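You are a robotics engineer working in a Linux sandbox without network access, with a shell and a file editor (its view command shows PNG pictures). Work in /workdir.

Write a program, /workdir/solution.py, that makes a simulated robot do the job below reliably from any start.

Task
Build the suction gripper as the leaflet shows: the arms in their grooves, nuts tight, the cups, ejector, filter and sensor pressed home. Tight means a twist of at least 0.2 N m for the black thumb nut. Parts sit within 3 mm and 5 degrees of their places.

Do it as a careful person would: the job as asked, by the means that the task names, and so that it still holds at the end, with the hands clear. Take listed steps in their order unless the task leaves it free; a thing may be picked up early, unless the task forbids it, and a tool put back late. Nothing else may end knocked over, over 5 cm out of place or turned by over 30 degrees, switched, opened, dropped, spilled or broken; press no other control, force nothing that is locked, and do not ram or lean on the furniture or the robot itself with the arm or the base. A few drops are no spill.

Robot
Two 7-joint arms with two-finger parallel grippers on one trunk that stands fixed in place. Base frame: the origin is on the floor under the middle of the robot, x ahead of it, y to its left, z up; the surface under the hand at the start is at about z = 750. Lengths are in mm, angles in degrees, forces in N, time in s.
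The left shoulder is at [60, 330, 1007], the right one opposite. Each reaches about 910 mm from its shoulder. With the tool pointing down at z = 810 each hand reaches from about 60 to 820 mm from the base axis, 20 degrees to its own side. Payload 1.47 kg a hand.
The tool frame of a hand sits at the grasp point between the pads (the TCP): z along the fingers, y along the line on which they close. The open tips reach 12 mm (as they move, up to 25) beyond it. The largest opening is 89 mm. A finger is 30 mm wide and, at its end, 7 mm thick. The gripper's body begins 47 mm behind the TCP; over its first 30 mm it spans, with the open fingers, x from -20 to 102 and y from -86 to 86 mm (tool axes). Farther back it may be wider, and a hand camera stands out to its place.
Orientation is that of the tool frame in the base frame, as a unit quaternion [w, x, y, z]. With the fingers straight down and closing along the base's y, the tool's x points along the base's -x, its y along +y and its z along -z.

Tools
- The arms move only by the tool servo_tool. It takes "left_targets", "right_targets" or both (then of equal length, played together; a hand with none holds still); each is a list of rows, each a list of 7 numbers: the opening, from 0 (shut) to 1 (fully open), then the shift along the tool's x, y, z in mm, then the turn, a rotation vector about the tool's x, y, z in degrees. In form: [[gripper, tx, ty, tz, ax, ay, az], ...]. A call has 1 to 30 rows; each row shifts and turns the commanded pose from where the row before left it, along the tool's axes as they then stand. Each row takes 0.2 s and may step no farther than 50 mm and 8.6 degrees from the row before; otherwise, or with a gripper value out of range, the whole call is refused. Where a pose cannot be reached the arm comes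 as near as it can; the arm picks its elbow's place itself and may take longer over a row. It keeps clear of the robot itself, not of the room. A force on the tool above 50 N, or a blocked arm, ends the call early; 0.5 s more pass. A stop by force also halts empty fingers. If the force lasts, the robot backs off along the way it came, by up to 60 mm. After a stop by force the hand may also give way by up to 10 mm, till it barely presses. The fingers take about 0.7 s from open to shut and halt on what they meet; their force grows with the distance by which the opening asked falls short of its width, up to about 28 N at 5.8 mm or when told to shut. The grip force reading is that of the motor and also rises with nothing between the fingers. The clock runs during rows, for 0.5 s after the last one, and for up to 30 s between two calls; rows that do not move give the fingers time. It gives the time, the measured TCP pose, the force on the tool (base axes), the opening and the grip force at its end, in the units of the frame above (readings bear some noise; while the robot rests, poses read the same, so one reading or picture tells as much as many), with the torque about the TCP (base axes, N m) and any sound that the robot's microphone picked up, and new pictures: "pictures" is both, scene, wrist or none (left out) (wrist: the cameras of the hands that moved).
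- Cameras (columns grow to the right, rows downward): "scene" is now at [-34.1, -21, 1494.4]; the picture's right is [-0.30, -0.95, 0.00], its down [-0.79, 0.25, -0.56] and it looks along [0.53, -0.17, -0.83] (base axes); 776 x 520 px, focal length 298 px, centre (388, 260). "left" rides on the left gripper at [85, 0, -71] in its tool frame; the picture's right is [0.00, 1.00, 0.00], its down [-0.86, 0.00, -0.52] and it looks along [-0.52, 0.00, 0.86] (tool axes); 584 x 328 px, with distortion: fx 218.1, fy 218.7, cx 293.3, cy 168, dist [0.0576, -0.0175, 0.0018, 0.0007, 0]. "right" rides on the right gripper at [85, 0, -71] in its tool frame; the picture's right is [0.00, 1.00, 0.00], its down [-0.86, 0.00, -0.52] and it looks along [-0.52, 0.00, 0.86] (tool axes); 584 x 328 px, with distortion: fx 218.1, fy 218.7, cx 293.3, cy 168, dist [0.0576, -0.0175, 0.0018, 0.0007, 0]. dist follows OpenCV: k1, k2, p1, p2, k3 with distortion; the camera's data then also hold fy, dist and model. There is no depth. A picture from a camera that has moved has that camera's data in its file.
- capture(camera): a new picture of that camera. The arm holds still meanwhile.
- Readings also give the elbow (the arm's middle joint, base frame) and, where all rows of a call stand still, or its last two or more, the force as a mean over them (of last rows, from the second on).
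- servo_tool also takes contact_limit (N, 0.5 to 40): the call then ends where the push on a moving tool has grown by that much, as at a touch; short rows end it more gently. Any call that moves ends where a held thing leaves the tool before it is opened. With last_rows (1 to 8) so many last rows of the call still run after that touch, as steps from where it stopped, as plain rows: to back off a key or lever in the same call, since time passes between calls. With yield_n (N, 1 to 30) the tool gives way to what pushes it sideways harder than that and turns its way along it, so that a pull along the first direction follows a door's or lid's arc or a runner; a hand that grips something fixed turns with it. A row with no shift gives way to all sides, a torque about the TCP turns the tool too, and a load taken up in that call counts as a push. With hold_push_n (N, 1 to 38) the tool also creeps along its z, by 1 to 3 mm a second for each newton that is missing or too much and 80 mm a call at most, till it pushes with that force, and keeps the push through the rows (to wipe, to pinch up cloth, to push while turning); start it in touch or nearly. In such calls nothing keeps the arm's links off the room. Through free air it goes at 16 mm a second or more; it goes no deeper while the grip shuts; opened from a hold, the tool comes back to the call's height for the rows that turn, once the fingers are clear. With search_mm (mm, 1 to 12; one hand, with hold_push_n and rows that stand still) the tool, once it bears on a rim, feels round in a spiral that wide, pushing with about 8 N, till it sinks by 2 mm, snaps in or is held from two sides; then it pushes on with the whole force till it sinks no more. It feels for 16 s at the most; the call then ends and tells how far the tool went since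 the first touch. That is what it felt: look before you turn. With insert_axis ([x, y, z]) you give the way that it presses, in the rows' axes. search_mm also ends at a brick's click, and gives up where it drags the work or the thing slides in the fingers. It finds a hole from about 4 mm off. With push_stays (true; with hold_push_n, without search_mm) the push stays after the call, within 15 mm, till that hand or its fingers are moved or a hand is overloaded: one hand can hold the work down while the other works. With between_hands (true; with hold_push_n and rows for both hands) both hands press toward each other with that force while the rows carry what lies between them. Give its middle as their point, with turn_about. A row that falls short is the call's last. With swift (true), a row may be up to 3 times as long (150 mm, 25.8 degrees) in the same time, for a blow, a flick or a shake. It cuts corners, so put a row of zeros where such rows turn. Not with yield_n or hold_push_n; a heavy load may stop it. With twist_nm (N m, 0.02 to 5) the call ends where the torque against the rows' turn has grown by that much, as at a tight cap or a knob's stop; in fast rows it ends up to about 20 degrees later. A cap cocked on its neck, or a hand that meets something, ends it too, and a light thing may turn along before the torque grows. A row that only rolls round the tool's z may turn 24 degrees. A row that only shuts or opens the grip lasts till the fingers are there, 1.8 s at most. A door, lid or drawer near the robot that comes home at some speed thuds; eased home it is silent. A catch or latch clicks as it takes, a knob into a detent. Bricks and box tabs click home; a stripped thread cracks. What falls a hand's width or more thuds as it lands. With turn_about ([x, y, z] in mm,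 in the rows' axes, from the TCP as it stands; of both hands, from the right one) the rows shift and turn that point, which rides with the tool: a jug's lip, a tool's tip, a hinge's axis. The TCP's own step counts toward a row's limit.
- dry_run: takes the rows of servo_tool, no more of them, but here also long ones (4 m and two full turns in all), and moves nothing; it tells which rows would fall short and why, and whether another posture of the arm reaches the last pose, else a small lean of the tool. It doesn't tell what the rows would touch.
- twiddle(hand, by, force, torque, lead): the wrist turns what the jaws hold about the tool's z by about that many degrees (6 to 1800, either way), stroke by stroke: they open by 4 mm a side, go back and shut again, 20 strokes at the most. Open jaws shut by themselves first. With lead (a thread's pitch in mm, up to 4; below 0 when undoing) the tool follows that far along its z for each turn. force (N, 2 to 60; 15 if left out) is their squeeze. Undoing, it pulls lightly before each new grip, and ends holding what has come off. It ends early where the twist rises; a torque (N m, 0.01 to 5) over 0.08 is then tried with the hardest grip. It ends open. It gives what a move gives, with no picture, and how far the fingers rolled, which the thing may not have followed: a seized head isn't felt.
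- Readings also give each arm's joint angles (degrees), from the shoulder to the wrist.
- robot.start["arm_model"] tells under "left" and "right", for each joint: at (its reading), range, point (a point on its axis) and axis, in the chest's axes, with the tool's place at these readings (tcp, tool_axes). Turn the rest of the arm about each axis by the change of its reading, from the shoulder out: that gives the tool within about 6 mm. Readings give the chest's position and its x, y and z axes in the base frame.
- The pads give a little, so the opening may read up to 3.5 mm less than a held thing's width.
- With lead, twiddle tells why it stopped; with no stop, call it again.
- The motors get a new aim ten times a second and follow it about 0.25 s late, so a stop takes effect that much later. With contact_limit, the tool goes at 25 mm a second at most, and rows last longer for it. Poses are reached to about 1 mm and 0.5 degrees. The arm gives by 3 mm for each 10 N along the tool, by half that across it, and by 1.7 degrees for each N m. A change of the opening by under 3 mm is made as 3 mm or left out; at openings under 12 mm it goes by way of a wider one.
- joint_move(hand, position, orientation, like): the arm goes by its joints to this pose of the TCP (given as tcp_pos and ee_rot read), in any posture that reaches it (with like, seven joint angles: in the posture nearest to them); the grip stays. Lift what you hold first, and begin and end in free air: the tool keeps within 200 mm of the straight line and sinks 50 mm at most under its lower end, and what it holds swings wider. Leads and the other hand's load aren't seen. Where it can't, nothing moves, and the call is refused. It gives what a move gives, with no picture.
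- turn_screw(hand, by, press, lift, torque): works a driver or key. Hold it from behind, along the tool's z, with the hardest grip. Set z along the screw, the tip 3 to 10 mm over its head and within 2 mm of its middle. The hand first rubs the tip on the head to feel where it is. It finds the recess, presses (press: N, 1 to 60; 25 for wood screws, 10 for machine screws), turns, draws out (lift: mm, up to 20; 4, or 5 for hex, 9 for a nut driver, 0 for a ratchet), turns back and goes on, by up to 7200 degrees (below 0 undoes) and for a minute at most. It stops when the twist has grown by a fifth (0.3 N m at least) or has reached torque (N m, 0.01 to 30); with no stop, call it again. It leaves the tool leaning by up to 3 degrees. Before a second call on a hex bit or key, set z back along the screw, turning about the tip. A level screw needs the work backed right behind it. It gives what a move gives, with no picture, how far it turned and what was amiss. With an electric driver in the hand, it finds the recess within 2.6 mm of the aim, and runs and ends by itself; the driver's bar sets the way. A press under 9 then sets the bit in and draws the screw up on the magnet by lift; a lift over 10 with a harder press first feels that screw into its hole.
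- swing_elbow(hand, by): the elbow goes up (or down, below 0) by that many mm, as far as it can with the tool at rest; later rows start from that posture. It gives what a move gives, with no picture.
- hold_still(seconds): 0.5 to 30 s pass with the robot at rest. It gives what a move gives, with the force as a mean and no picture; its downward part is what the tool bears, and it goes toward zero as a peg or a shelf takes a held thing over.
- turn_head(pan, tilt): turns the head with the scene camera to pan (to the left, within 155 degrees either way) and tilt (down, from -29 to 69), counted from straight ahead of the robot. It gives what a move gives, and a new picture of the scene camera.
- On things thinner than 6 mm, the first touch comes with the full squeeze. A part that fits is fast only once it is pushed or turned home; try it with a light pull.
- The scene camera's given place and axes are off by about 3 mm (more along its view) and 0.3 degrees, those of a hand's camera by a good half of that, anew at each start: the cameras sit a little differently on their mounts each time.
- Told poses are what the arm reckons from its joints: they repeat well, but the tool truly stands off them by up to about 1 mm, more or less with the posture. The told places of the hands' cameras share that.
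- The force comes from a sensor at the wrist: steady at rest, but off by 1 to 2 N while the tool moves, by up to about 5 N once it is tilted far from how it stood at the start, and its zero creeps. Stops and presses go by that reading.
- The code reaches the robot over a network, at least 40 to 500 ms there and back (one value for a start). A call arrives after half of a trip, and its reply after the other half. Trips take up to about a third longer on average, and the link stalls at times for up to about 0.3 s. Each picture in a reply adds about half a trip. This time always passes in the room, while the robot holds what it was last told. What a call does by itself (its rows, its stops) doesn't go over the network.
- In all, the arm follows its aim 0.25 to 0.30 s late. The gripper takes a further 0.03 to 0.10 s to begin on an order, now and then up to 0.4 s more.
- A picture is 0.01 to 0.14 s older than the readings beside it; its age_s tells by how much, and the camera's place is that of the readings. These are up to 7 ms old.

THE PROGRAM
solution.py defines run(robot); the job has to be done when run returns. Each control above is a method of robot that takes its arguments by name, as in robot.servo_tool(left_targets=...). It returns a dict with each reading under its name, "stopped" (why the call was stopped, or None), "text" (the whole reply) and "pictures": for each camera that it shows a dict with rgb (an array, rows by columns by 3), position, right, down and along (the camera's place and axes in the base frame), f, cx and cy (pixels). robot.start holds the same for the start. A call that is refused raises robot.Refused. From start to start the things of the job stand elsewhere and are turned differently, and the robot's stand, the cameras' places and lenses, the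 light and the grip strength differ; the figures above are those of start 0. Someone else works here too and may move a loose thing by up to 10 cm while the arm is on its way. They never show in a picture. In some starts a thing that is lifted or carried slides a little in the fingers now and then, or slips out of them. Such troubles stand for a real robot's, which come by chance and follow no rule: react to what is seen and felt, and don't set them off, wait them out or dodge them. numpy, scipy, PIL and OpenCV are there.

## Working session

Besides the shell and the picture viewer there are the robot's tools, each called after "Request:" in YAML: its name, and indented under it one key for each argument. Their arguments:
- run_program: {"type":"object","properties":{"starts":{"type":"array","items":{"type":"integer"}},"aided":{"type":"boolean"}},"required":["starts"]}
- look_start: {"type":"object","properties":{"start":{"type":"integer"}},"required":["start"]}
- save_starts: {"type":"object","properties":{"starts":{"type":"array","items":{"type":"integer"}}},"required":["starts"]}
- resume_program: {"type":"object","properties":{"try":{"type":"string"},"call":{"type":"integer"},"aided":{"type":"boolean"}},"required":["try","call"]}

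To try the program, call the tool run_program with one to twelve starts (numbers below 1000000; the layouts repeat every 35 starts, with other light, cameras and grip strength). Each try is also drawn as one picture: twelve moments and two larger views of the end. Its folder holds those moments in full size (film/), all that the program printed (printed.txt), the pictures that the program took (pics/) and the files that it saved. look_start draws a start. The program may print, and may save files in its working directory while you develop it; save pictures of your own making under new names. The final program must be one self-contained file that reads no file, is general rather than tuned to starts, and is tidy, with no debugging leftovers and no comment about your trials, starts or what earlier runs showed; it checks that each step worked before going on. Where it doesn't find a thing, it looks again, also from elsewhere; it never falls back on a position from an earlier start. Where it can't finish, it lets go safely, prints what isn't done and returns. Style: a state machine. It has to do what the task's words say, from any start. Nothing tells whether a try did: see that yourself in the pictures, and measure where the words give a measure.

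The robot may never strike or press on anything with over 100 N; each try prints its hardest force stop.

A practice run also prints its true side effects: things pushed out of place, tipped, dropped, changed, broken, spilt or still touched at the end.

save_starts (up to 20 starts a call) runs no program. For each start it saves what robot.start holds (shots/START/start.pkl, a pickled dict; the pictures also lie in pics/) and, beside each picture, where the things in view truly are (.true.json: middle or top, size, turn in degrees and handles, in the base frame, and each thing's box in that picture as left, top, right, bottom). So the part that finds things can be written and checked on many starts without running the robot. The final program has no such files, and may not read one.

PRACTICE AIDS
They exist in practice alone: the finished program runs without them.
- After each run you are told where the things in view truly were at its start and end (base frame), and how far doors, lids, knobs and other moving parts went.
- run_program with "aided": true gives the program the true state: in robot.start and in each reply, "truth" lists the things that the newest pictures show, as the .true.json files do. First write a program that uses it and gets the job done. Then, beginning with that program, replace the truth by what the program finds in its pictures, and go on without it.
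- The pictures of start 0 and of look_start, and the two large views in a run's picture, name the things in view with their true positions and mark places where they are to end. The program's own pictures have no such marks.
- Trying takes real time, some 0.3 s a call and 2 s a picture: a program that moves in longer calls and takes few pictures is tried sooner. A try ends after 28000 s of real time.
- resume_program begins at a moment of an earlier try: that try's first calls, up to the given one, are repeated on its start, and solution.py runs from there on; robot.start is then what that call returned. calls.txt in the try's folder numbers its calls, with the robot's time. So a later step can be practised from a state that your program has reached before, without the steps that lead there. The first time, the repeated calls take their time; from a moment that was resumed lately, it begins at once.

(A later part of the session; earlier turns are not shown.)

```bash
cd /workdir; cat src/c_hands.py src/d_vision.py
```

```text
# ---------------------------------------------------------------- the robot

SHOULDER = {'left': vec(60, 330, 1007), 'right': vec(60, -330, 1007)}
JOINT_SIGNS = {'left': vec(-1, 1, -1, 1, -1, 1, -1), 'right': np.ones(7)}
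JOINT_LOW, JOINT_HIGH = vec(-175, -116, -175, -3, -175, -95, -175), vec(175, 118, 175, 181, 175, 178, 175)
UPPER_ARM, FOREARM, WRIST = vec(52.5, 0, 293), vec(-77.5, 0, 342.5), vec(-76, 0, 246.8)
FLANGE = spin(2, 180)
DOWN = spin(1, 180)
ARM_STYLES = ((0, 1), (25, 1), (-25, 1), (50, 1), (-50, 1), (0, -1), (30, -1), (-30, -1))


def forward(side, joints):
    """The tool's pose, the elbow and the wrist at these joint angles."""
    q = np.moveaxis(joints * JOINT_SIGNS[side], -1, 0)
    upper = spin(2, q[0]) @ spin(1, q[1]) @ spin(2, q[2])
    fore = upper @ spin(1, q[3])
    hand = fore @ spin(2, q[4]) @ spin(1, q[5])
    elbow = SHOULDER[side] + upper @ UPPER_ARM
    wrist = elbow + fore @ FOREARM
    return Pose(hand @ spin(2, q[6]) @ FLANGE, wrist + hand @ WRIST), elbow, wrist


def posture(side, tool, style):
    """Joint angles for the tool's poses with the elbow's swing and the wrist's side of style, and how
    awkward they are: inf where the arm can't take them with room to spare."""
    swing, flip = np.radians(style[0]), style[1]
    upper_length, fore_length = norm(UPPER_ARM), norm(FOREARM)
    offset = np.degrees(np.arctan2(UPPER_ARM[0], UPPER_ARM[2]) - np.arctan2(FOREARM[0], FOREARM[2]))
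    z = tool.axis
    centre = tool.pos - WRIST[2] * z - SHOULDER[side]
    along = unit(centre) - 0.3 * Z
    for _ in range(12):
        y = flip * unit(np.cross(along, z))
        wrist = centre - WRIST[0] * np.cross(y, z)
        span, out = norm(wrist), unit(wrist)
        cosine = (span ** 2 - upper_length ** 2 - fore_length ** 2) / (2 * upper_length * fore_length)
        bend = np.degrees(np.arccos(np.clip(cosine, -1, 1))) + offset
        chord = UPPER_ARM + spin(1, bend) @ FOREARM
        level = unit(np.cross(Z, out))
        hinge = np.cos(swing) * level + np.sin(swing) * np.cross(out, level)
        upper = np.stack([np.cross(hinge, out), hinge, out], -1) @ spin(1, -bearing(chord[..., (2, 0)]))
        fore = upper @ spin(1, bend)
        along = fore[..., 2]
    hand = np.stack([np.cross(y, z), y, z], -1)
    m, n = transposed(fore) @ hand, transposed(hand) @ tool.rot @ FLANGE
    sign = np.where(dot(upper[..., :2, 2], out[..., :2]) >= 0, 1.0, -1.0)
    joints = JOINT_SIGNS[side] * np.degrees(np.stack([
        np.arctan2(sign * upper[..., 1, 2], sign * upper[..., 0, 2]),
        sign * np.arccos(np.clip(upper[..., 2, 2], -1, 1)),
        np.arctan2(sign * upper[..., 2, 1], -sign * upper[..., 2, 0]), np.radians(bend),
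        np.arctan2(-m[..., 0, 1], m[..., 1, 1]), np.arctan2(-m[..., 2, 0], m[..., 2, 2]),
        np.arctan2(n[..., 1, 0], n[..., 0, 0])], -1))
    slack = upper_length + fore_length - span
    room = np.minimum(joints - JOINT_LOW, JOINT_HIGH - joints).min(-1)
    cost = (abs(style[0]) / 12 + 4 * (flip < 0) + np.maximum(25 - slack, 0) ** 2 / 60
            + np.maximum(35 - room, 0) / 5 + np.maximum(15 - abs(joints[..., 5]), 0) / 5 + abs(joints[..., 6]) / 120)
    ahead, aside, _ = np.moveaxis((wrist + SHOULDER[side]) * np.sign(SHOULDER[side]), -1, 0)
    off_trunk = ahead > 150 + 0.3 * np.maximum(130 - aside, 0)
    reached = (slack > 3) & (room > 10) & off_trunk & (norm(forward(side, joints)[0].pos - tool.pos) < 1)
    return joints, np.where(reached, cost, np.inf)


def best_posture(side, tools, rise=0.0):
    """For an array of poses: the least awkward joint angles from which the tool can also rise, and their cost."""
    joints, costs = np.zeros((len(tools), 7)), np.full(len(tools), np.inf)
    near = norm(tools.pos - WRIST[2] * tools.axis - SHOULDER[side]) < norm(UPPER_ARM) + norm(FOREARM) - WRIST[0]
    for style in ARM_STYLES:
        todo = np.flatnonzero(near & (costs > 2 + abs(style[0]) / 12 + 4 * (style[1] < 0)))
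        if len(todo):
            found, cost = posture(side, tools[todo], style)
            if rise:
                raised, cost_raised = posture(side, tools[todo].shifted(rise * Z), style)
                cost = np.where(abs(raised - found).max(-1) < 40, np.maximum(cost, cost_raised), np.inf)
            better = cost < costs[todo]
            joints[todo[better]], costs[todo[better]] = found[better], cost[better]
    return joints, costs


def postures_near(side, tools, like):
    """For each of the poses that the arm can reach, the joint angles nearest to like."""
    found, costs = map(np.array, zip(*[posture(side, tools, style) for style in ARM_STYLES]))
    changes = abs(found - like).max(-1) + costs
    return found[changes.argmin(0), np.arange(len(tools))][np.isfinite(changes.min(0))]


class Mishap(Exception):
    """A step went otherwise than planned."""


class NoWay(Mishap):
    """A move could not be made, and nothing has moved."""


class Link:
    """The connection to the robot, with its newest readings and the number of snaps that have been heard."""

    def __init__(self, robot):
        self.robot, self.reply, self.snaps = robot, robot.start, 0

    def call(self, name, **arguments):
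        try:
            reply = getattr(self.robot, name)(**arguments)
        except self.robot.Refused as refusal:
            raise NoWay(f'{name} was refused: {refusal}') from refusal
        if 'left_tcp_pos' in reply:
            self.reply = reply
        self.snaps += 'snap' in reply['text']
        return reply


class Hand:
    """One arm with its gripper. Rows go from the commanded pose, which is tracked in aim."""

    def __init__(self, link, side):
        self.link, self.side = link, side
        self.aim, self.opening = self.pose, FULL_OPENING
        self.camera, self.tint = CAMERA_MOUNT, np.zeros(3)

    def _read(self, name):
        return np.array(self.link.reply[f'{self.side}_{name}'], float)

    @property
    def pose(self):
        return Pose(Rotation.from_quat(np.roll(self._read('ee_rot'), -1)).as_matrix(), self._read('tcp_pos'))

    @property
    def joints(self):
        return self._read('joint angles')

    @property
    def width(self):
        return float(self._read('grip_width'))

    @property
    def force(self):
        return self._read('force')

    @property
    def compliance(self):
        """How far the tool gives way to a force, in mm for each N."""
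        joints, axis = self.joints, self.pose.axis
        lever = (forward(self.side, joints + 0.1 * np.eye(7))[0].pos - forward(self.side, joints)[0].pos) / np.radians(0.1)
        return 0.85e-6 * lever.T @ lever + 0.15 * (np.eye(3) + np.outer(axis, axis))

    def rows_to(self, goal, stride):
        shift, twist = goal.pos - self.aim.pos, turn_of(self.aim.rot.T @ goal.rot)
        count = int(max(1, np.ceil(norm(shift) / stride), np.ceil(norm(twist) / 6)))
        frames = self.aim.rot @ turn(np.arange(count)[:, None] * twist / count)
        return [[self.opening / FULL_OPENING, *(shift @ frame / count).tolist(), *(twist / count).tolist()]
                for frame in frames]

    def servo(self, rows, **options):
        return self.link.call('servo_tool', **{f'{self.side}_targets': rows}, **options)

    def move(self, goal, opening=None, stride=30.0, **options):
        """Goes straight toward goal and gives the reply of the last call, which may tell of a stop."""
        if opening is not None:
            self.opening = float(np.clip(opening, 0, FULL_OPENING))
        start, rows = self.aim, self.rows_to(goal, stride)
        for first in range(0, len(rows), 30):
            reply = self.servo(rows[first:first + 30], **options)
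            if reply['stopped'] and "on the row's line" in reply['text']:
                way = unit(goal.pos - start.pos)
                self.aim = Pose(goal.rot, start.pos + way * dot(self.pose.pos - start.pos, way))
                return reply
            if reply['stopped'] or 'out of reach' in reply['text']:
                self.aim = self.pose
                return reply
        self.aim = goal
        return reply

    def go(self, goal, opening=None, stride=30.0, **options):
        """Goes straight to goal through free air."""
        for _ in range(2):
            reply = self.move(goal, opening, stride, **options)
            if reply['stopped']:
                raise Mishap(f'the {self.side} hand was stopped: {reply["stopped"]}')
            if norm(self.pose.pos - goal.pos) < 2.2 and norm(turn_of(self.pose.rot.T @ goal.rot)) < 1.5:
                return
            self.aim = self.pose
        raise Mishap(f'the {self.side} hand fell short of its aim')

    def set_opening(self, opening):
        if opening != self.opening:
            self.move(self.aim, opening)

    def swing(self, joints, halvings=2):
        """Goes straight to these joint angles, in shorter moves if a long one is refused."""
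        goal = forward(self.side, joints)[0]
        quaternion = np.roll(Rotation.from_matrix(np.array(goal.rot)).as_quat(), 1)
        try:
            reply = self.link.call('joint_move', hand=self.side, position=goal.pos.tolist(),
                                   orientation=quaternion.tolist(), like=joints.tolist())
        except NoWay:
            if not halvings:
                raise
            self.swing((self.joints + joints) / 2, halvings - 1)
            return self.swing(joints, halvings - 1)
        if reply['stopped'] or norm(self.pose.pos - goal.pos) > 8:
            self.aim = self.pose
            raise Mishap(f'the {self.side} arm was stopped on its way: {reply["stopped"]}')
        self.aim = goal


# ---------------------------------------------------------------- pictures

# How each material looks under balanced light, once lit and once shaded: share, then mean and spread of
# log brightness, log red/green and log blue/green, and how the last two change with the first. In hundredths.
COLOURS = np.array([
#COLOURS
]).reshape(-1, 2, 9) / 100
DARK = 10.0
EDGE_WORTH = 5.0
VARIED = (OTHER, STEEL, PAPER, CLOTH)


def colour_features(rgb):
    red, green, blue = np.moveaxis(np.log(rgb + np.float32(DARK)), -1, 0)
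    return (red + green + blue) / 3, red - green, blue - green


def usual_rgb(material):
    bright, red, blue = np.moveaxis(COLOURS[material, 0, 1:4], -1, 0)
    return np.exp((bright - (red + blue) / 3)[..., None] + np.stack([red, 0 * red, blue], -1)) - DARK


def likeness(material, features):
    """Log density of the pixels' colours for a material."""
    best = np.full(features[0].shape, -np.inf, np.float32)
    for row in COLOURS[material].astype(np.float32):
        (share,), mean, spread, slope = np.split(row, (1, 4, 7))
        bright = features[0] - mean[0]
        off = (bright / spread[0]) ** 2
        for i in (1, 2):
            off += ((features[i] - mean[i] - slope[i - 1] * bright) / spread[i]) ** 2
        best = np.maximum(best, np.log(share / spread.prod()) - 2.76 - 5.5 * np.log1p(off / 8))
    return best


@functools.lru_cache(maxsize=None)
def straightening(lens, distortion, focal, size):
    fx, fy, cx, cy = lens
    return cv2.initUndistortRectifyMap(
        np.array([[fx, 0, cx], [0, fy, cy], [0, 0, 1]]), np.array(distortion), None,
        np.array([[focal, 0, cx], [0, focal, cy], [0, 0, 1]]), size, cv2.CV_32FC1)


@functools.lru_cache(maxsize=4)
def smoothed(view):
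    return cv2.GaussianBlur(view.rgb.astype(np.float32), (0, 0), 0.6)


def crisp(rgb):
    """The picture with each pixel of a blurred edge given the colour of the edge's nearer side."""
    image = cv2.GaussianBlur(rgb.astype(np.float32), (0, 0), 0.6)
    across_x, across_y = cv2.Sobel(image, -1, 1, 0), cv2.Sobel(image, -1, 0, 1)
    way = np.arctan2(2 * dot(across_x, across_y), dot(across_x, across_x) - dot(across_y, across_y)) / 2
    pixels = np.moveaxis(np.indices(way.shape, np.float32)[::-1], 0, -1)
    one, other = (cv2.remap(image, pixels + reach * np.dstack([np.cos(way), np.sin(way)]), None, cv2.INTER_LINEAR,
                            borderMode=cv2.BORDER_REPLICATE) - image for reach in (1.5, -1.5))
    nearer = np.where((norm(one) < norm(other))[..., None], one, other)
    return np.round(image + nearer * (dot(one, other) < 0)[..., None]).astype(np.uint8)


class View:
    """A hand camera's picture, freed of its distortion."""

    def __init__(self, hand, picture):
        left, _, right = np.linalg.svd(np.stack([picture['right'], picture['down'], picture['along']], 1))
        self.hand, self.width = hand, hand.width
        self.tool = Pose(left @ right, picture['position']) @ CAMERA_MOUNT.inverse()
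        self.focal, self.centre = 1.05 * picture['f'], vec(picture['cx'], picture['cy']) - 0.5
        self.size = np.array(picture['rgb'].shape[1::-1])
        lens = (picture['f'], picture.get('fy', picture['f']), *self.centre)
        maps = straightening(lens, tuple(picture.get('dist', np.zeros(5))), self.focal, tuple(self.size.tolist()))
        self.rgb = cv2.remap(np.ascontiguousarray(picture['rgb']), *maps, cv2.INTER_CUBIC,
                             borderMode=cv2.BORDER_REPLICATE)
        self.crisp, self.gain = crisp(self.rgb), np.ones(3, np.float32)

    @property
    def camera(self):
        return self.tool @ self.hand.camera

    @property
    def smooth(self):
        return smoothed(self)

    def project(self, points):
        """Pixels and depths of points."""
        camera = self.camera
        local = (points - camera.pos) @ camera.rot
        return self.focal * local[..., :2] / np.maximum(local[..., 2:], 5) + self.centre, local[..., 2]

    def rays(self, pixels):
        """The way from the camera through each pixel, for each mm of depth."""
        rot = self.camera.rot
        return (pixels - self.centre) / self.focal @ rot[:, :2].T + rot[:, 2]

    def frames(self, pixels, border=0):
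        return ((pixels >= border) & (pixels <= self.size - 1 - border)).all(-1)

    def sample(self, image, pixels, how=cv2.INTER_LINEAR):
        return cv2.remap(image, pixels.astype(np.float32), None, how)

    def balance(self, things):
        """Sets the colour gains that give the table and the board their usual colours."""
        patch = Patch(self, things, step=6)
        ratio = np.log(usual_rgb(patch.material) / np.maximum(self.rgb[patch.window], 5))
        level, board, plain = ratio.mean(-1), patch.material == BOARD, np.isin(patch.material, (TABLE, BOARD))
        if board.sum() > 300:
            self.hand.tint = np.median((ratio - level[..., None])[board], 0)
        if plain.sum() > 100:
            self.gain = np.exp(np.percentile(level[plain], 40) + self.hand.tint).astype(np.float32)


class Patch:
    """A part of a view, with the depth and the material that the known things give each of its pixels."""

    def __init__(self, view, things, around=None, step=1, jaws_hide=True):
        self.view, self.step = view, step
        self.low, high = np.zeros(2, int), view.size
        if around is not None:
            pixels, _ = view.project(around)
            self.low = np.clip(pixels.min(0), 0, view.size - 1).astype(int)
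            high = np.clip(pixels.max(0) + 1, self.low + 1, view.size).astype(int)
        self.window = np.s_[self.low[1]:high[1]:step, self.low[0]:high[0]:step]
        self.pixels = np.stack(np.meshgrid(*[np.arange(a, b, step) for a, b in zip(self.low, high)]), -1)
        self.eye, self.rays = view.camera.pos, view.rays(self.pixels).astype(np.float32)
        self.depth = np.full(self.pixels.shape[:2], np.inf, np.float32)
        self.material = np.full(self.depth.shape, OTHER, np.uint8)
        for solid, pose in things + [(jaws(round(view.width)), view.tool)] * jaws_hide:
            self.paint(solid, pose)

    def paint(self, solid, pose):
        pixels, depths = self.view.project(pose(solid.corners))
        cells = (pixels - self.low) / self.step
        cut = (depths.min(1) < 5)[:, None]
        size = self.depth.shape[::-1]
        lows = np.clip(np.where(cut, 0, cells.min(1)), 0, size).astype(int)
        highs = np.clip(np.where(cut, size, cells.max(1) + 1), 0, size).astype(int)
        for piece in np.flatnonzero((highs > lows).all(1) & (depths.max(1) > 5)):
            box = np.s_[lows[piece, 1]:highs[piece, 1], lows[piece, 0]:highs[piece, 0]]
            depth = solid.cast(pose, self.eye, self.rays[box].reshape(-1, 3), [piece])[0].reshape(self.depth[box].shape)
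            self.material[box][depth < self.depth[box]] = solid.material[piece]
            self.depth[box] = np.minimum(depth, self.depth[box])

    def look_up(self, image, pixels):
        cells = np.clip(np.round((pixels - self.low) / self.step).astype(int), 0, np.array(image.shape[1::-1]) - 1)
        return image[cells[..., 1], cells[..., 0]]

    def features(self):
        raw = self.view.crisp[self.window]
        rgb = raw * self.view.gain
        glare = (raw > 248) & (rgb.min(-1, keepdims=True) > 160)
        return colour_features(np.where(glare, rgb.max(-1, keepdims=True), rgb))

    def likeness(self):
        return np.array([likeness(material, self.features) for material in range(len(COLOURS))])

    def nearest(self):
        """The least depth of the known things round each pixel."""
        return cv2.erode(np.minimum(self.depth, 1e4), np.ones((3, 3), np.uint8))

    def expected(self):
        """How well the known things in and next to each pixel, or else anything unknown, account for its colour."""
        best = self.likeness.max(0) - 3
        reach = np.ones((5, 5) if self.step == 1 else (3, 3), np.uint8)
        for material in np.unique(self.material):
            near = cv2.dilate((self.material == material).view(np.uint8), reach) > 0
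            np.maximum(best, self.likeness[material], out=best, where=near)
        return best

    def evidence(self, material, shades=()):
        """How much better this material, also in deep shades, accounts for each pixel than the known things do."""
        bright, *hues = self.features
        shaded = [likeness(material, (bright + shade, *hues)) - 1 for shade in shades]
        return np.maximum(np.max([self.likeness[material], *shaded], 0) - self.expected, -3)


class Witness:
    """Tells how well a solid at given poses accounts for what a view shows round some place."""

    def __init__(self, view, things, solid, around, budget, shades):
        pixels, _ = view.project(around)
        outline = cv2.convexHull(np.clip(pixels, -view.size, 2 * view.size).astype(np.float32))
        step = int(np.clip(np.sqrt(cv2.contourArea(outline) / budget) + 0.5, 1, 6))
        patch = Patch(view, things, around, step)
        inside = np.zeros(patch.depth.shape, np.uint8)
        cv2.fillConvexPoly(inside, np.round((outline - patch.low) / step).astype(np.int32), 1)
        inside = inside > 0
        self.solid, self.eye, self.area = solid, patch.eye, step * step
        self.rays, self.nearest = patch.rays[inside], patch.nearest[inside] + 12
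        evidence = {material: patch.evidence(material, shades)[inside] for material in set(solid.material)}
        self.evidence = np.repeat([evidence[material] for material in solid.material], 3, 0)
        number = np.where(inside, np.cumsum(inside).reshape(inside.shape) - 1, -1)
        pairs = np.c_[np.r_[number[1:].ravel(), number[:, 1:].ravel()], np.r_[number[:-1].ravel(), number[:, :-1].ravel()]]
        self.one, self.other = pairs[pairs.min(1) >= 0].T
        shade = np.log(view.smooth[patch.window][inside] + 2 * DARK)
        contrast = norm(shade[self.one] - shade[self.other])
        self.edges = (EDGE_WORTH / step * (contrast / (contrast + 0.06 * step ** 0.5) - 0.55)).astype(np.float32)

    def judge(self, poses):
        """The evidence of colours and edges summed over the pixels that the solid would show in, and the
        number of pixels that it would cover."""
        depth, faces = self.solid.cast(poses, self.eye, self.rays)
        covered, seen = np.isfinite(depth), depth < self.nearest
        colours = (self.evidence[faces, np.arange(len(self.rays))] * seen).sum(-1)
        faces = (faces + 1) * seen
        edges = (faces[..., self.one] != faces[..., self.other]) @ self.edges
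        return (colours + edges) * self.area, covered.sum(-1) * self.area


def trace_edges(patch, solid, pose, reach):
    """Looks for the solid's edges up to reach pixels from where they should show. For each edge point that
    should show it gives the point, how its pixel moves across the edge with it, the offset found and a weight."""
    view, camera = patch.view, patch.view.camera
    points, tangents = solid.edges(pose.inverse()(camera.pos))
    points, tangents = pose(points), tangents @ pose.rot.T
    pixels, depths = view.project(points)
    keep = view.frames(pixels, 4) & (depths > 20)
    points, tangents, pixels, depths = points[keep], tangents[keep], pixels[keep], depths[keep]
    normals = unit(view.project(points + 0.1 * tangents)[0] - pixels)[:, ::-1] * (1, -1)
    probes = pixels + vec(0, 0.7, -0.7)[:, None, None] * normals
    own, faces = solid.cast(pose, camera.pos, view.rays(probes.reshape(-1, 2)))
    own, material = own.reshape(3, -1), solid.material[faces.reshape(3, -1) // 3]
    material = np.where(np.isfinite(own), material, patch.look_up(patch.material, probes))
    own = np.minimum(own, 1e4)
    hidden = patch.look_up(patch.nearest, pixels + vec(0, 1.5, -1.5)[:, None, None] * normals).min(0) < depths - 5
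    keep = ~hidden & (own[0] > depths - 2.3) & ((material[1] != material[2]) | (abs(own[1] - own[2]) > 4))
    if not keep.any():
        return np.zeros((0, 3)), np.zeros((0, 3)), np.zeros(0), np.zeros(0)
    points, pixels, depths, normals, sides = points[keep], pixels[keep], depths[keep], normals[keep], material[1:, keep]

    steps = np.arange(-reach - 0.5, reach + 0.6, 0.5)
    profile = view.sample(view.smooth, pixels[:, None] + steps[:, None] * normals[:, None], cv2.INTER_CUBIC) * view.gain
    change, steps = profile[:, 2:] - profile[:, :-2], steps[1:-1]
    contrast = usual_rgb(sides[0]) - usual_rgb(sides[1])
    foreseen = (norm(contrast) > 70) & ~np.isin(sides, VARIED).any(0)
    strength = np.where(foreseen[:, None], dot(change, unit(contrast)[:, None]), norm(change))
    peak = np.clip((strength * np.exp(-0.5 * (steps / reach) ** 2)).argmax(1), 1, len(steps) - 2)
    before, top, after = (strength[np.arange(len(peak)), peak + k] for k in (-1, 0, 1))
    offsets = steps[peak] + 0.5 * np.clip(0.5 * (before - after) / np.minimum(before - 2 * top + after, -1e-6), -1, 1)
    weights = np.minimum(top / 30, 1) * ((top >= np.maximum(before, after) - 1) & (top > 7))
    slope = np.c_[view.focal * normals, -dot(pixels - view.centre, normals)] / depths[:, None]
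    return points, slope @ camera.rot.T, offsets, weights


class Fit:
    """A rigid group of (solid, place) whose pose is to be fitted to the edges in some patches. spread is the doubt
    about it for each of six moves: shifts and turns in frame, by default along its axes. A carried group rides
    with the tool."""

    def __init__(self, members, pose, spread, patches=(), frame=None, moves=np.eye(6), carried=False):
        self.members, self.patches, self.moves, self.carried = members, patches, moves, carried
        self.frame = pose if frame is None else frame
        self.local = self.frame.inverse() @ pose
        self.spread, self.moved = np.array(spread, float), np.zeros(6)
        self.support = 0.0      # the share of its edges that show

    def pose_after(self, moved):
        rows = moved @ self.moves
        return self.frame @ Pose(turn(rows[..., 3:]), rows[..., :3]) @ self.local

    @property
    def pose(self):
        return self.pose_after(self.moved)

    def lever(self, points, slopes, base):
        frame = base @ self.frame
        arms = points - frame((self.moved @ self.moves)[:3])
        return np.c_[slopes @ frame.rot, np.radians(np.cross(arms, slopes) @ frame.rot)] @ self.moves.T

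    def solved(self, reaches=(4, 3, 2, 2)):
        fit_edges([self], reaches)
        return self


def fit_edges(fits, reaches, cameras=None):
    """Moves the fits, and those of the hands' cameras if given, till the edges meet those in the pictures."""
    cameras = cameras or {}
    every = [*fits, *cameras.values()]
    columns = {fit: np.s_[6 * i:6 * i + 6] for i, fit in enumerate(every)}
    stiffness = np.concatenate([fit.spread for fit in every]) ** -2
    for reach in reaches:
        normal, pull = np.diag(stiffness), -stiffness * np.concatenate([fit.moved for fit in every])
        for fit in fits:
            found = [np.zeros(0, bool)]
            for patch, (solid, place) in itertools.product(fit.patches, fit.members):
                view = patch.view
                base = view.tool if fit.carried else Pose()
                points, slopes, offsets, weights = trace_edges(patch, solid, base @ fit.pose @ place, reach)
                found.append((weights > 0) & (abs(offsets) < 1))
                lever = np.zeros((len(points), len(pull)))
                lever[:, columns[fit]] = fit.lever(points, slopes, base)
                if view.hand in cameras:
                    lever[:, columns[cameras[view.hand]]] = -cameras[view.hand].lever(points, slopes, view.tool)
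                weights = 2 * weights / (1 + (offsets / (0.2 * reach)) ** 2) / (1 + len(points) / 400)
                normal += lever.T @ (lever * weights[:, None])
                pull += lever.T @ (weights * offsets)
            found = np.concatenate(found)
            fit.support = found.sum() / max(len(found), 20)
        step = np.linalg.solve(normal, pull)
        for fit in every:
            fit.moved += step[columns[fit]]
        for hand, fit in cameras.items():
            hand.camera = fit.pose
```

```bash
cd /workdir; cat src/e_world.py
```

```text
# ---------------------------------------------------------------- the world as it is known

class Relief:
    """The heights of things over the table, in square cells."""
    CELL, CORNER, SHAPE = 2.0, vec(100, -1000), (520, 1000)

    def __init__(self, heights):
        self.heights = heights

    @classmethod
    def level(cls, height):
        return cls(np.full(cls.SHAPE, height, np.float32))

    def cells(self, points):
        rows, columns = (np.clip(((points[..., i] - self.CORNER[i]) / self.CELL).astype(np.int32), 0, self.SHAPE[i] - 1)
                         for i in (0, 1))
        return rows * self.SHAPE[1] + columns

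    def plus(self, things):
        heights = self.heights.copy()
        for solid, pose in things:
            points = pose(solid.skin(1.4))
            np.maximum.at(heights.ravel(), self.cells(points), points[:, 2].astype(np.float32))
        return Relief(heights)

    def widened(self, by):
        size = 2 * round(abs(by) / self.CELL) + 1
        shape = cv2.getStructuringElement(cv2.MORPH_ELLIPSE if size < 22 else cv2.MORPH_RECT, (size, size))
        return Relief((cv2.dilate if by > 0 else cv2.erode)(self.heights, shape))

    def gaps(self, points):
        """How far each point is above the relief."""
        return points[..., 2] - self.heights.ravel()[self.cells(points)]


class Chart:
    """What several views show on level planes, in the cells of a frame, and where shapes fit it."""
    CELL = 4.0

    def __init__(self, patches, frame, xs, ys):
        self.patches, self.frame, self.corner = patches, frame, vec(xs[0], ys[0])
        xs, ys = np.arange(*xs, self.CELL), np.arange(*ys, self.CELL)
        self.points = grid(xs, ys, [0]).reshape(len(xs), len(ys), 3)

    def layer(self, height, image_of):
        total, weight = np.zeros(self.points.shape[:2]), np.full(self.points.shape[:2], 0.15)
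        for patch in self.patches:
            pixels, depths = patch.view.project(self.frame(self.points + height * Z))
            seen = patch.view.frames(pixels) & (depths > 20) & (patch.look_up(patch.nearest, pixels) > depths - 25)
            worth = seen * (300 / np.maximum(depths, 200)) ** 2
            total += worth * patch.view.sample(image_of(patch), (pixels - patch.low) / patch.step)
            weight += worth
        return (total / weight).astype(np.float32)

    def evidence(self, height, material):
        return self.layer(height, lambda patch: patch.evidence(material))

    def places(self, shapes, yaws, apart=20):
        """Yields (score, pose) for the best places of a figure, the best first. shapes pairs layers with the
        rectangles (x0, x1, y0, y1, weight) that should lie on them."""
        best, turned = np.full(self.points.shape[:2], -np.inf), np.zeros(self.points.shape[:2])
        half = max(np.hypot(np.abs(box[:2]).max(), np.abs(box[2:4]).max()) for _, boxes in shapes for box in boxes)
        line = np.arange(-(half // self.CELL), half // self.CELL + 1) * self.CELL
        for yaw in yaws:
            x, y, _ = (grid(line, line, [0]) @ spin(2, yaw)).T
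            score = 0
            for layer, boxes in shapes:
                masks = [(x >= x0) & (x <= x1) & (y >= y0) & (y <= y1) for x0, x1, y0, y1, _ in boxes]
                kernel = sum(mask * box[4] / max(mask.sum(), 1) for mask, box in zip(masks, boxes))
                score = score + cv2.filter2D(layer, -1, kernel.reshape(len(line), -1), borderType=cv2.BORDER_CONSTANT)
            turned[score > best] = yaw
            best = np.maximum(best, score)
        while True:
            cell = np.unravel_index(best.argmax(), best.shape)
            yield best[cell], self.frame @ Pose(spin(2, turned[cell]), self.points[cell])
            best[norm(self.points - self.points[cell]) < apart] = -np.inf


@dataclass(eq=False)
class Part:
    """A part whose place is known, with the views that have shown it there."""
    kind: Kind
    pose: Pose
    views: list = field(default_factory=list)
    slot: object = None
    stays_free: bool = False

    @property
    def middle(self):
        return self.pose(self.kind.solid.middle)

    @property
    def thing(self):
        return self.kind.solid, self.pose


@dataclass(eq=False)
class Slot:
    """A place for a part on the body, or on the arm in another slot."""
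    name: str
    kind: Kind
    seat: Pose
    entry: float            # how far above its seat the part first meets the stud, nipple or port
    slack: float            # how far above its seat it comes to rest unless it is pressed or turned
    snaps: bool = False     # whether it is a push fit
    carrier: object = None
    part: Part = None
    place: Pose = None      # where the part was seen, in the body's frame
    tried: bool = False     # whether a part has been brought to it
    fast: bool = False      # whether the part has been felt or heard to be home
    done: bool = False


def leaflet_slots():
    """The slots in the order in which the leaflet fills them."""
    sides = ('left', 'right', 'middle')
    arms = [Slot(f'{side} arm', kind, Pose(pos=(0, y, 67)), 27, 0)
            for side, kind, y in zip(sides, (LONG_ARM, LONG_ARM, SHORT_ARM), STUDS)]
    nuts = [Slot(f'{side} nut', NUT, Pose(pos=(0, y, 81)), 13, 5.3) for side, y in zip(sides, STUDS)]
    cups = [Slot(f'{end} cup of the {arm.name}', kind, Pose(pos=(sign * arm.kind.reach, 0, 35.7)), 9.3, 7.5, True, arm)
            for arm, kind in zip(arms, (BLUE_CUP, BLUE_CUP, ORANGE_CUP)) for end, sign in (('far', 1), ('near', -1))]
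    fittings = [Slot(kind.name, kind, Pose(pos=(*port, 67.4)), 10, 4.4, True) for kind, port in zip(FITTINGS, PORTS)]
    return arms + nuts + cups + fittings


def tumbled(kind, guesses):
    """Poses from rows of the part's middle, yaw, pitch and roll."""
    rot = spin(2, guesses[..., 3]) @ spin(1, guesses[..., 4]) @ spin(0, guesses[..., 5])
    return Pose(rot, guesses[..., :3] - rot @ kind.solid.middle)


def guess_of(kind, pose):
    middle = pose(kind.solid.middle)
    if kind.is_arm:
        return np.r_[middle, Rotation.from_matrix(np.array(pose.rot)).as_euler('ZYX', degrees=True)]
    return np.r_[middle, bearing(pose.axis), angle(pose.axis, Z), 0]


def at_rest(kind, guesses):
    """The guesses, each turned to the nearest way in which the part can lie on a level surface."""
    free, level = (5, 4) if kind.is_arm else (4, 5)
    rests = np.r_[kind.rests, np.negative(kind.rests)]
    guesses = guesses.copy()
    guesses[:, free] = rests[abs(guesses[:, free, None] - rests).argmin(1)]
    guesses[:, level] = 0
    return guesses


def bulk_of(kind):
    """The middle of what has the part's own colour."""
    return kind.solid.bounds[kind.solid.material == kind.colour].mean((0, 2))


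def all_ways(kind, place):
    """Guesses for the ways in which a part may lie with its bulk at a place."""
    if kind.is_arm:
        ways = grid([bearing(place.rot[:, 0])], [0], (0, 0, 0, 20, -20, 40, -40, 55, -55, 90, -90, 90, -90))
    else:
        ways = np.r_[grid([0, 90, 180], [0, 180], [0]), grid(np.arange(0, 360, 60), [30], [0]),
                     grid(np.arange(0, 360, 24), [rest for rest in kind.rests if 0 < rest < 180], [0])]
    guesses = np.c_[np.tile(place.pos, (len(ways), 1)), ways]
    guesses[:, :3] += tumbled(kind, guesses).rot @ (kind.solid.middle - bulk_of(kind))
    return guesses


def evolve(scores_of, guesses, scale, rounds, tidy=None):
    """The best row that is bred from the guesses. Each round keeps some rows and gives each a brood, shifted and
    turned at random by so much."""
    random = np.random.default_rng(0)
    best, scores = guesses, np.zeros(len(guesses))
    for keep, brood, shift, twist in rounds:
        best = best[np.argsort(-scores, kind='stable')[:keep]]
        rows = np.repeat(best, brood, 0)
        child = np.arange(len(rows)) % brood > 0
        noise = random.normal(size=rows.shape) * (random.random(rows.shape) < 0.65)
        rows += noise * scale * np.repeat((shift, twist), 3) * child[:, None]
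        if tidy:
            tidy(rows, child[:, None] & (random.random((len(rows), 2)) < (0.45, 0.65)))
        scores = scores_of(rows).reshape(len(best), brood)
        best, scores = rows.reshape(len(best), brood, 6)[np.arange(len(best)), scores.argmax(1)], scores.max(1)
    return best[scores.argmax()]


def quality_of(witnesses, pose):
    """The mean evidence for a pose: about 2 where a part is there, under 0.5 where it isn't."""
    evidence, area = np.sum([witness.judge(pose) for witness in witnesses], 0)
    return evidence / max(area, 150)


class World:
    """Where the board, the body and the parts are, as the pictures have shown."""
    WIDE = ((48, 7, 5.0, 10), (16, 18, 4.0, 10), (9, 26, 2.8, 7), (5, 40, 2.0, 5), (3, 50, 1.3, 3.5),
            (2, 60, 0.8, 2.2), (1, 80, 0.5, 1.4), (1, 80, 0.3, 1.0))
    CLOSE = ((6, 40, 2.0, 5), (6, 30, 1.3, 3.5), (4, 30, 1.0, 2.5), *WIDE[5:])
    NARROW = ((999, 1, 0, 0), (12, 16, 3, 3), (6, 24, 2, 2), (3, 36, 1.2, 1.2), (2, 40, 0.7, 0.7), (1, 60, 0.4, 0.4), (1, 60, 0.2, 0.2))
    SHADES = 0.5, 1.0       # by how much the log brightness of a part may sink under the hand
    WORK_AREA = (-420, 270), (-540, 540)
    OUTLINED = 0.45                     # the share of its edges that shows a part to be there
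    THERE, STILL_THERE = 0.6, 0.3       # the qualities that show a part somewhere, and where it is expected

    def __init__(self):
        self.board = self.body = self.leaflet = self.floor = None
        self.bench = self.firm_bench = Relief.level(TABLE_TOP + 130)
        self.body_lost = False
        self.parts, self.slots = [], leaflet_slots()
        self.sockets = [Slot('socket', None, Pose(pos=(-90, y, 3)), 9, 0) for y in SOCKETS]

    def seat(self, slot):
        if slot in self.sockets:
            return self.board @ slot.seat
        if slot.carrier:
            return self.body @ (slot.carrier.place if slot.carrier.part else slot.carrier.seat) @ slot.seat
        return self.body @ slot.seat

    def mounted(self):
        return [slot for slot in self.slots if slot.part]

    def loose(self, kind=None):
        return [part for part in self.parts if part.slot not in self.slots and kind in (None, part.kind)]

    def missing(self, kind):
        return kind.count - sum(part.kind is kind for part in self.parts)

    def put(self, part, pose, slot=None):
        """Notes that a part is at this pose now, in a slot or in none."""
        if part.slot and part.slot is not slot:
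            part.slot.part, part.slot.fast, part.slot.done = None, False, False
        part.pose, part.slot = pose, slot
        if slot:
            slot.part, slot.place = part, self.body.inverse() @ pose

    def forget(self, part):
        self.put(part, part.pose)
        self.parts.remove(part)

    def move_body(self, pose):
        self.body = pose
        for slot in self.mounted():
            slot.part.pose = pose @ slot.place

    def things(self, without=()):
        """The known things as (solid, pose); without names parts, or the solids of the board or the body."""
        fixed = [(SURROUNDINGS, self.board), (KIT_BOARD, self.board), (LEAFLET, self.leaflet), (BODY, self.body)]
        return ([thing for thing in fixed if thing[1] is not None and thing[0] not in without]
                + [part.thing for part in self.parts if part not in without])

    def relief(self, without=(), firm=False):
        return (self.firm_bench if firm else self.bench).plus(self.things([SURROUNDINGS, KIT_BOARD, LEAFLET, *without]))

    @staticmethod
    def bareness(patch):
        """1 where the table's blue shows, -1 elsewhere."""
        return np.clip((patch.features[2] - patch.features[1] - 0.2) * 10, -1, 1)

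    def find_board(self, views):
        """Looks for the board as a rectangle with bare table round it."""
        chart = Chart([Patch(view, [], step=2) for view in views], Pose(pos=(0, 0, TABLE_TOP + BOARD_THICKNESS)),
                      (200, 1000), (-750, 750))
        x0, x1, y0, y1 = PANEL[:4]
        rims = [(x0, x0 + 20, y0, y1, -1), (x0 - 20, x0, y0, y1, 1), (x1 - 20, x1, y0, y1, -1), (x1, x1 + 20, y0, y1, 1),
                (x0, x1, y0, y0 + 20, -1), (x0, x1, y0 - 20, y0, 1), (x0, x1, y1 - 20, y1, -1), (x0, x1, y1, y1 + 20, 1)]
        score, pose = next(chart.places([(chart.layer(0, self.bareness), rims)], np.arange(-20, 21, 2)))
        if score > 1.3:
            self.board = self.body = pose
        return score > 1.3

    def find_leaflet(self, views):
        """Looks behind the board for the leaflet's foot."""
        chart = Chart([Patch(view, self.things([LEAFLET]), step=2) for view in views], self.board, (130, 330), (-400, 400))
        foot = [(0, 16, -205, 205, -3), (-16, 0, -205, 205, 3), (0, 16, 215, 240, 1), (0, 16, -240, -215, 1),
                (0, 16, 180, 205, -1), (0, 16, -205, -180, -1)]
        _, pose = next(chart.places([(chart.layer(-BOARD_THICKNESS, self.bareness), foot)], np.arange(-10, 11)))
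        fit = Fit([(LEAFLET, LEAFLET_LEAN)], pose.shifted(-BOARD_THICKNESS * Z), (4, 4, 0.01, 0.01, 0.01, 1), chart.patches)
        self.leaflet = fit.solved().pose @ LEAFLET_LEAN

    def body_fit(self, views, shift, twist):
        arms = [slot for slot in self.mounted() if slot.kind.is_arm]
        rest = self.things([BODY] + [slot.part for slot in arms])
        level = Pose(self.board.rot @ spin(2, bearing(self.board.rot.T @ self.body.rot[:, 0])),
                     vec(*self.body.pos[:2], self.board.pos[2]))
        return Fit([(BODY, Pose())] + [(slot.kind.solid, slot.place) for slot in arms], level,
                   (shift, shift, 0.6, 0.1, 0.1, twist), [Patch(view, rest, step=2) for view in views])

    def follow_body(self, views):
        """Corrects the body's pose, if the views show it near there."""
        fit = self.body_fit(views, 2, 0.7).solved((7, 5, 3, 2, 2))
        if fit.support > 0.4:
            self.move_body(fit.pose)
        return fit.support > 0.4

    def follow_board(self, views):
        patches = [Patch(view, self.things([KIT_BOARD]), step=2) for view in views]
        self.board = Fit([(KIT_BOARD, Pose())], self.board, (1.2, 1.2, 0.3, 0.02, 0.02, 0.05), patches).solved().pose

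    def follow_arm(self, slot, views):
        """Corrects how a mounted arm lies in its groove."""
        patches = [Patch(view, self.things([slot.part]), step=2) for view in views]
        fit = Fit([(slot.kind.solid, Pose())], slot.part.pose, (0.4, 0.4, 0.2, 0.2, 0.15, 1), patches).solved()
        if fit.support > 0.4:
            self.put(slot.part, fit.pose, slot)

    def follow_part(self, slot, views):
        """Corrects the pose of the part in a slot; tells whether the views show it there."""
        part, seat = slot.part, self.seat(slot)
        self.put(part, seat, slot)
        heights = np.unique([0, slot.slack, slot.entry / 2, slot.entry])
        if slot.kind.is_arm:
            guesses, spread = grid([0], [0], np.r_[heights, 5], [0], (0, -5, 5), (0, -5, 5)), vec(0.6, 0.6, 1, 1, 1, 2)
        else:
            guesses, spread = grid([0], [0], heights, (0, -10, 10), (0, -10, 10), [0]), vec(0.5, 0.5, 3, 3, 3, 0.01)
        pose, quality = self.trace(part, views, Fit([(slot.kind.solid, Pose())], seat, spread), guesses)
        self.put(part, pose, slot)
        return quality > self.STILL_THERE

    def find_seated(self, slot, views):
        """Looks whether a part that has gone missing sits in this slot."""
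        self.parts.append(Part(slot.kind, self.seat(slot)))
        self.put(self.parts[-1], self.seat(slot), slot)
        if not self.follow_part(slot, views) or self.astray(slot):
            self.forget(slot.part)

    def misfit(self, slot):
        """How far the part in a slot is shifted and turned from its seat."""
        off = self.seat(slot).inverse() @ slot.part.pose
        return off.pos, norm(turn_of(off.rot)) if slot.kind.is_arm else angle(off.axis, Z)

    def sits_well(self, slot, most_shift, most_turn):
        shift, turned_by = self.misfit(slot)
        return norm(shift) < most_shift and turned_by < most_turn

    def astray(self, slot):
        """Whether the part lies so that it can't be on its stud or nipple, or in its port."""
        shift, turned_by = self.misfit(slot)
        return norm(across(shift, Z)) > 3 or turned_by > 14

    def find_body(self, views):
        """Looks for the body all over the board."""
        rest = self.things([BODY] + [slot.part for slot in self.mounted()])
        chart = Chart([Patch(view, rest, step=2) for view in views], self.board, (-300, 260), (-350, 350))
        shapes = [(chart.evidence(67, SILVER), [(-16, 16, -130, 130, 2)]),
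                  (chart.evidence(12, PLATE), [(30, 62, -86, 86, 1), (-50, -30, -86, 86, 1)]),
                  (chart.evidence(67, BLOCK), [(22, 40, 44, 68, 0.5), (-40, -22, 44, 68, 0.5)])]
        before = self.body
        self.move_body(next(chart.places(shapes, np.arange(-45, 46, 3)))[1])
        fit = self.body_fit(views, 5, 2).solved((5, 4, 3, 2))
        self.move_body(fit.pose if fit.support > 0.4 else before)
        return fit.support > 0.4

    def map_bench(self, views):
        """Finds the board, the body and the leaflet exactly, and how the cameras truly sit on the hands."""
        if not self.find_board(views):
            return False
        for view in views + views:
            view.balance(self.things())
        rest = self.things([KIT_BOARD])
        board = Fit([(KIT_BOARD, Pose())], self.board, (5, 5, 0.4, 0.03, 0.03, 1.5),
                    [Patch(view, rest, step=2) for view in views])
        self.board = board.solved((8, 6, 4, 3)).pose
        if not self.find_body(views):
            return False
        body = self.body_fit(views, 5, 2)
        cameras, jaw_fits = {}, []
        for hand in dict.fromkeys(view.hand for view in views):
            cameras[hand] = Fit([], CAMERA_MOUNT, (1.2, 1.2, 2.2, 0.2, 0.2, 0.2))
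            patches = [Patch(view, self.things(), step=2, jaws_hide=False) for view in views if view.hand is hand]
            jaw_fits.append(Fit([(fingers(patches[0].view.width), Pose())], Pose(), (0.2, 0.1, 0.2, 0.01, 0.01, 0.01),
                                patches[:3], carried=True))
        fit_edges([board, body, *jaw_fits], (8, 6, 4, 3, 2, 2), cameras)
        self.board, self.body = board.pose, body.pose
        self.find_leaflet(views)
        self.lay_out()
        return board.support > 0.35 and body.support > 0.35

    def lay_out(self):
        """Works out the heights of what parts can lie on, of all that stands still, and of that without the cloth's fringe."""
        table = Relief.level(self.board.pos[2] - BOARD_THICKNESS)
        self.floor = table.plus([(Solid([PANEL, *RESTS]), self.board)])
        cloths = table.plus([(Solid(SURROUNDINGS.boxes[1:], SURROUNDINGS.cones), self.board)])
        self.bench, self.firm_bench = (relief.plus([(KIT_BOARD, self.board), (LEAFLET, self.leaflet)])
                                       for relief in (cloths, cloths.widened(-18)))
        Solid.skin.cache_clear()

    def best_views(self, views, point, count):
        """The views that show a point largest and with least in its way."""
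        worth = []
        for view in views:
            pixels, depths = view.project(point + grid((-9, 9), (-9, 9), (0, 9)))
            seen = view.frames(pixels, 3) & (depths > 40)
            for solid, pose in (jaws(round(view.width)), view.tool), (BODY, self.body):
                seen &= solid.cast(pose, view.camera.pos, view.rays(pixels))[0] > depths - 15
            worth.append(seen.mean() ** 2 / depths.mean() ** 2 if seen.mean() > 0.4 else 0)
        return [views[i] for i in np.argsort(worth)[::-1][:count] if worth[i]]

    def witnesses(self, kind, poses, margin, views, part=None, shades=()):
        around, things = poses(kind.solid.hull(margin)).reshape(-1, 3), self.things([part])
        return [Witness(view, things, kind.solid, around, 2200 if kind.is_arm else 1100, shades) for view in views]

    def settle(self, kind, guesses, views, part=None, rounds=WIDE):
        """The pose near the guesses at which a loose part best accounts for the views, and its quality."""
        witnesses = self.witnesses(kind, tumbled(kind, guesses), 2 * rounds[0][2] + 2, views, part)
        underside = kind.solid.skin(5)
        on_top = guesses[:, 2].mean() > self.board.pos[2] + 42
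        floor = self.relief([part]) if on_top else self.floor.plus([(Solid(BODY.boxes[:1]), self.body)])

        def gaps_of(rows):
            return floor.gaps(tumbled(kind, rows)(underside)).min(-1)

        def tidy(rows, chosen):
            rested, dropped = chosen.T
            rows[rested] = at_rest(kind, rows[rested])
            rows[dropped, 2] -= gaps_of(rows[dropped])

        def scores_of(rows):
            total = sum(witness.judge(tumbled(kind, rows))[0] for witness in witnesses)
            askew = np.minimum(norm(at_rest(kind, rows) - rows) / 5, 1) ** 2
            gaps = gaps_of(rows)
            buried = np.maximum(-gaps - 1, 0) + np.maximum(-self.bench.gaps(rows[:, :3]), 0)
            return total - abs(total) * (0.03 * askew + 0.02 * np.log1p((gaps / 1.5) ** 2) + 0.02 * buried)

        scale = vec(1, 1, 0.7, 0.25, 0.2, 1.5) if kind.is_arm else vec(1, 1, 0.7, 1.3, 0.8, 0)
        pose = tumbled(kind, evolve(scores_of, guesses, scale, rounds, tidy))
        return pose, quality_of(witnesses, pose)

    def trace(self, part, views, fit, guesses):
        """Follows a part that is held or mounted by the moves of a fit, not far beyond the guesses for them, and
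        only if the edges bear that out. Gives its pose and the pose's quality."""
        shape, things = fit.members[0][1], self.things([part])
        low, high = guesses.min(0) - 2 * fit.spread, guesses.max(0) + 2 * fit.spread
        witnesses = self.witnesses(part.kind, fit.pose_after(guesses), 5, views, part, self.SHADES)
        area = sum(witness.judge(fit.pose)[1] for witness in witnesses)

        def scores_of(rows):
            total = sum(witness.judge(fit.pose_after(rows) @ shape)[0] for witness in witnesses)
            return total - 0.05 * area * np.log1p((rows / fit.spread) ** 2).sum(-1)

        row = evolve(scores_of, guesses, np.minimum(fit.spread, (1, 1, 1, 2, 2, 2)), self.NARROW,
                     lambda rows, _: np.clip(rows, low, high, out=rows))
        around = fit.pose_after(np.array([0 * row, row]))(part.kind.solid.hull(8)).reshape(-1, 3)
        fit.patches = [Patch(view, things, around) for view in views]
        moved = copy.copy(fit)
        moved.moved, moved.spread = row, np.maximum(fit.spread, abs(row) / 2)
        if moved.solved((2.5, 2, 2)).support > fit.solved((2.5, 2, 2)).support + 0.02 * norm(row / fit.spread) - 0.04:
            fit = moved
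        return fit.pose, quality_of(witnesses, fit.pose @ shape)

    def outlined(self, part, views):
        """The fit of a part to the edges alone, which also show where it glares or mirrors."""
        patches = [Patch(view, self.things([part]), part.pose(part.kind.solid.hull(8))) for view in views]
        return Fit([(part.kind.solid, Pose())], part.pose, (1, 1, 0.3, 1, 1, 1), patches, Pose(pos=part.middle)).solved()

    def stands_out(self, part, views, least):
        """Whether a part has a vivid colour, or this share of its edges shows: cloth and shadows can look like the others."""
        return part.kind.colour in (BLUE, ORANGE, RED, GREEN) or self.outlined(part, views).support > least

    def refresh(self, part, view):
        """Corrects a loose part's pose from a close view, if that shows it near there."""
        kind = part.kind
        bulk = Pose(part.pose.rot, part.pose(bulk_of(kind)))
        known = np.tile(guess_of(kind, part.pose), (6, 1))
        pose, quality = self.settle(kind, np.r_[known, all_ways(kind, bulk)], [view], part)
        if quality < self.THERE:
            fit = self.outlined(part, [view])
            if fit.support > self.OUTLINED:
                self.put(part, fit.pose, part.slot)
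            return fit.support > self.OUTLINED
        stayed = norm(pose(bulk_of(kind)) - bulk.pos) < 6
        part.views = [view] + (part.views[:3] if stayed else [])
        end_for_end = pose @ Pose().turned(spin(1, 180), bulk_of(kind))
        rivals = [guess_of(kind, rival) for rival in (pose, end_for_end, part.pose if stayed else pose)]
        pose, _ = self.settle(kind, np.array(2 * rivals), part.views, part, self.CLOSE)
        self.put(part, pose, part.slot if norm(pose.pos - part.pose.pos) < 6 else None)
        return self.stands_out(part, [view], 0.27)

    def weed(self, views):
        """Forgets the loose parts that the views show not to be at their places."""
        for part in self.loose():
            chosen = self.best_views(views, part.middle, 2)
            if (chosen and quality_of(self.witnesses(part.kind, part.pose, 2, chosen, part), part.pose) < -0.5
                    and self.outlined(part, chosen).support < self.OUTLINED):
                self.forget(part)

    def detect(self, views, height=10, leniency=0):
        """Looks in the views, at about this height over the board, for the parts whose places aren't known."""
        chart = Chart([Patch(view, self.things(), step=2) for view in views], self.board, *self.WORK_AREA)
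        for kind in filter(self.missing, KINDS):
            if kind.is_arm:
                layer = np.maximum(chart.evidence(height - 6, kind.colour), chart.evidence(height + 7, kind.colour))
                half = kind.solid.high[0]
                figure = [(-half, half, -7, 7, 1), (-half, half, 18, 26, -0.15), (-half, half, -26, -18, -0.15)]
                places = chart.places([(layer, figure)], np.arange(0, 180, 4), apart=25)
            else:
                places = chart.places([(chart.evidence(height, kind.colour), [(-9, 9, -9, 9, 1)])], [0])
            found = []
            for score, place in itertools.islice(places, self.missing(kind) + 14):
                if score < (0.1 if self.missing(kind) > 0 else 0.6):
                    break
                place = place.shifted((height + 2) * Z)
                taken = [norm(part.pose(part.kind.solid.skin(5)) - place.pos).min() for part in self.parts]
                chosen = self.best_views(views, place.pos, 4)
                if min(taken, default=99) < 9 or not chosen or self.bench.gaps(place.pos) < -12:
                    continue
                pose, quality = self.settle(kind, all_ways(kind, place), chosen)
                part = Part(kind, pose, chosen)
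                if quality > self.THERE and self.stands_out(part, chosen, 0.5 - leniency):
                    found.append((quality, part))
                    self.parts.append(part)
            for _, part in sorted(found, key=lambda pair: pair[0])[:max(0, -self.missing(kind))]:
                self.parts.remove(part)
```

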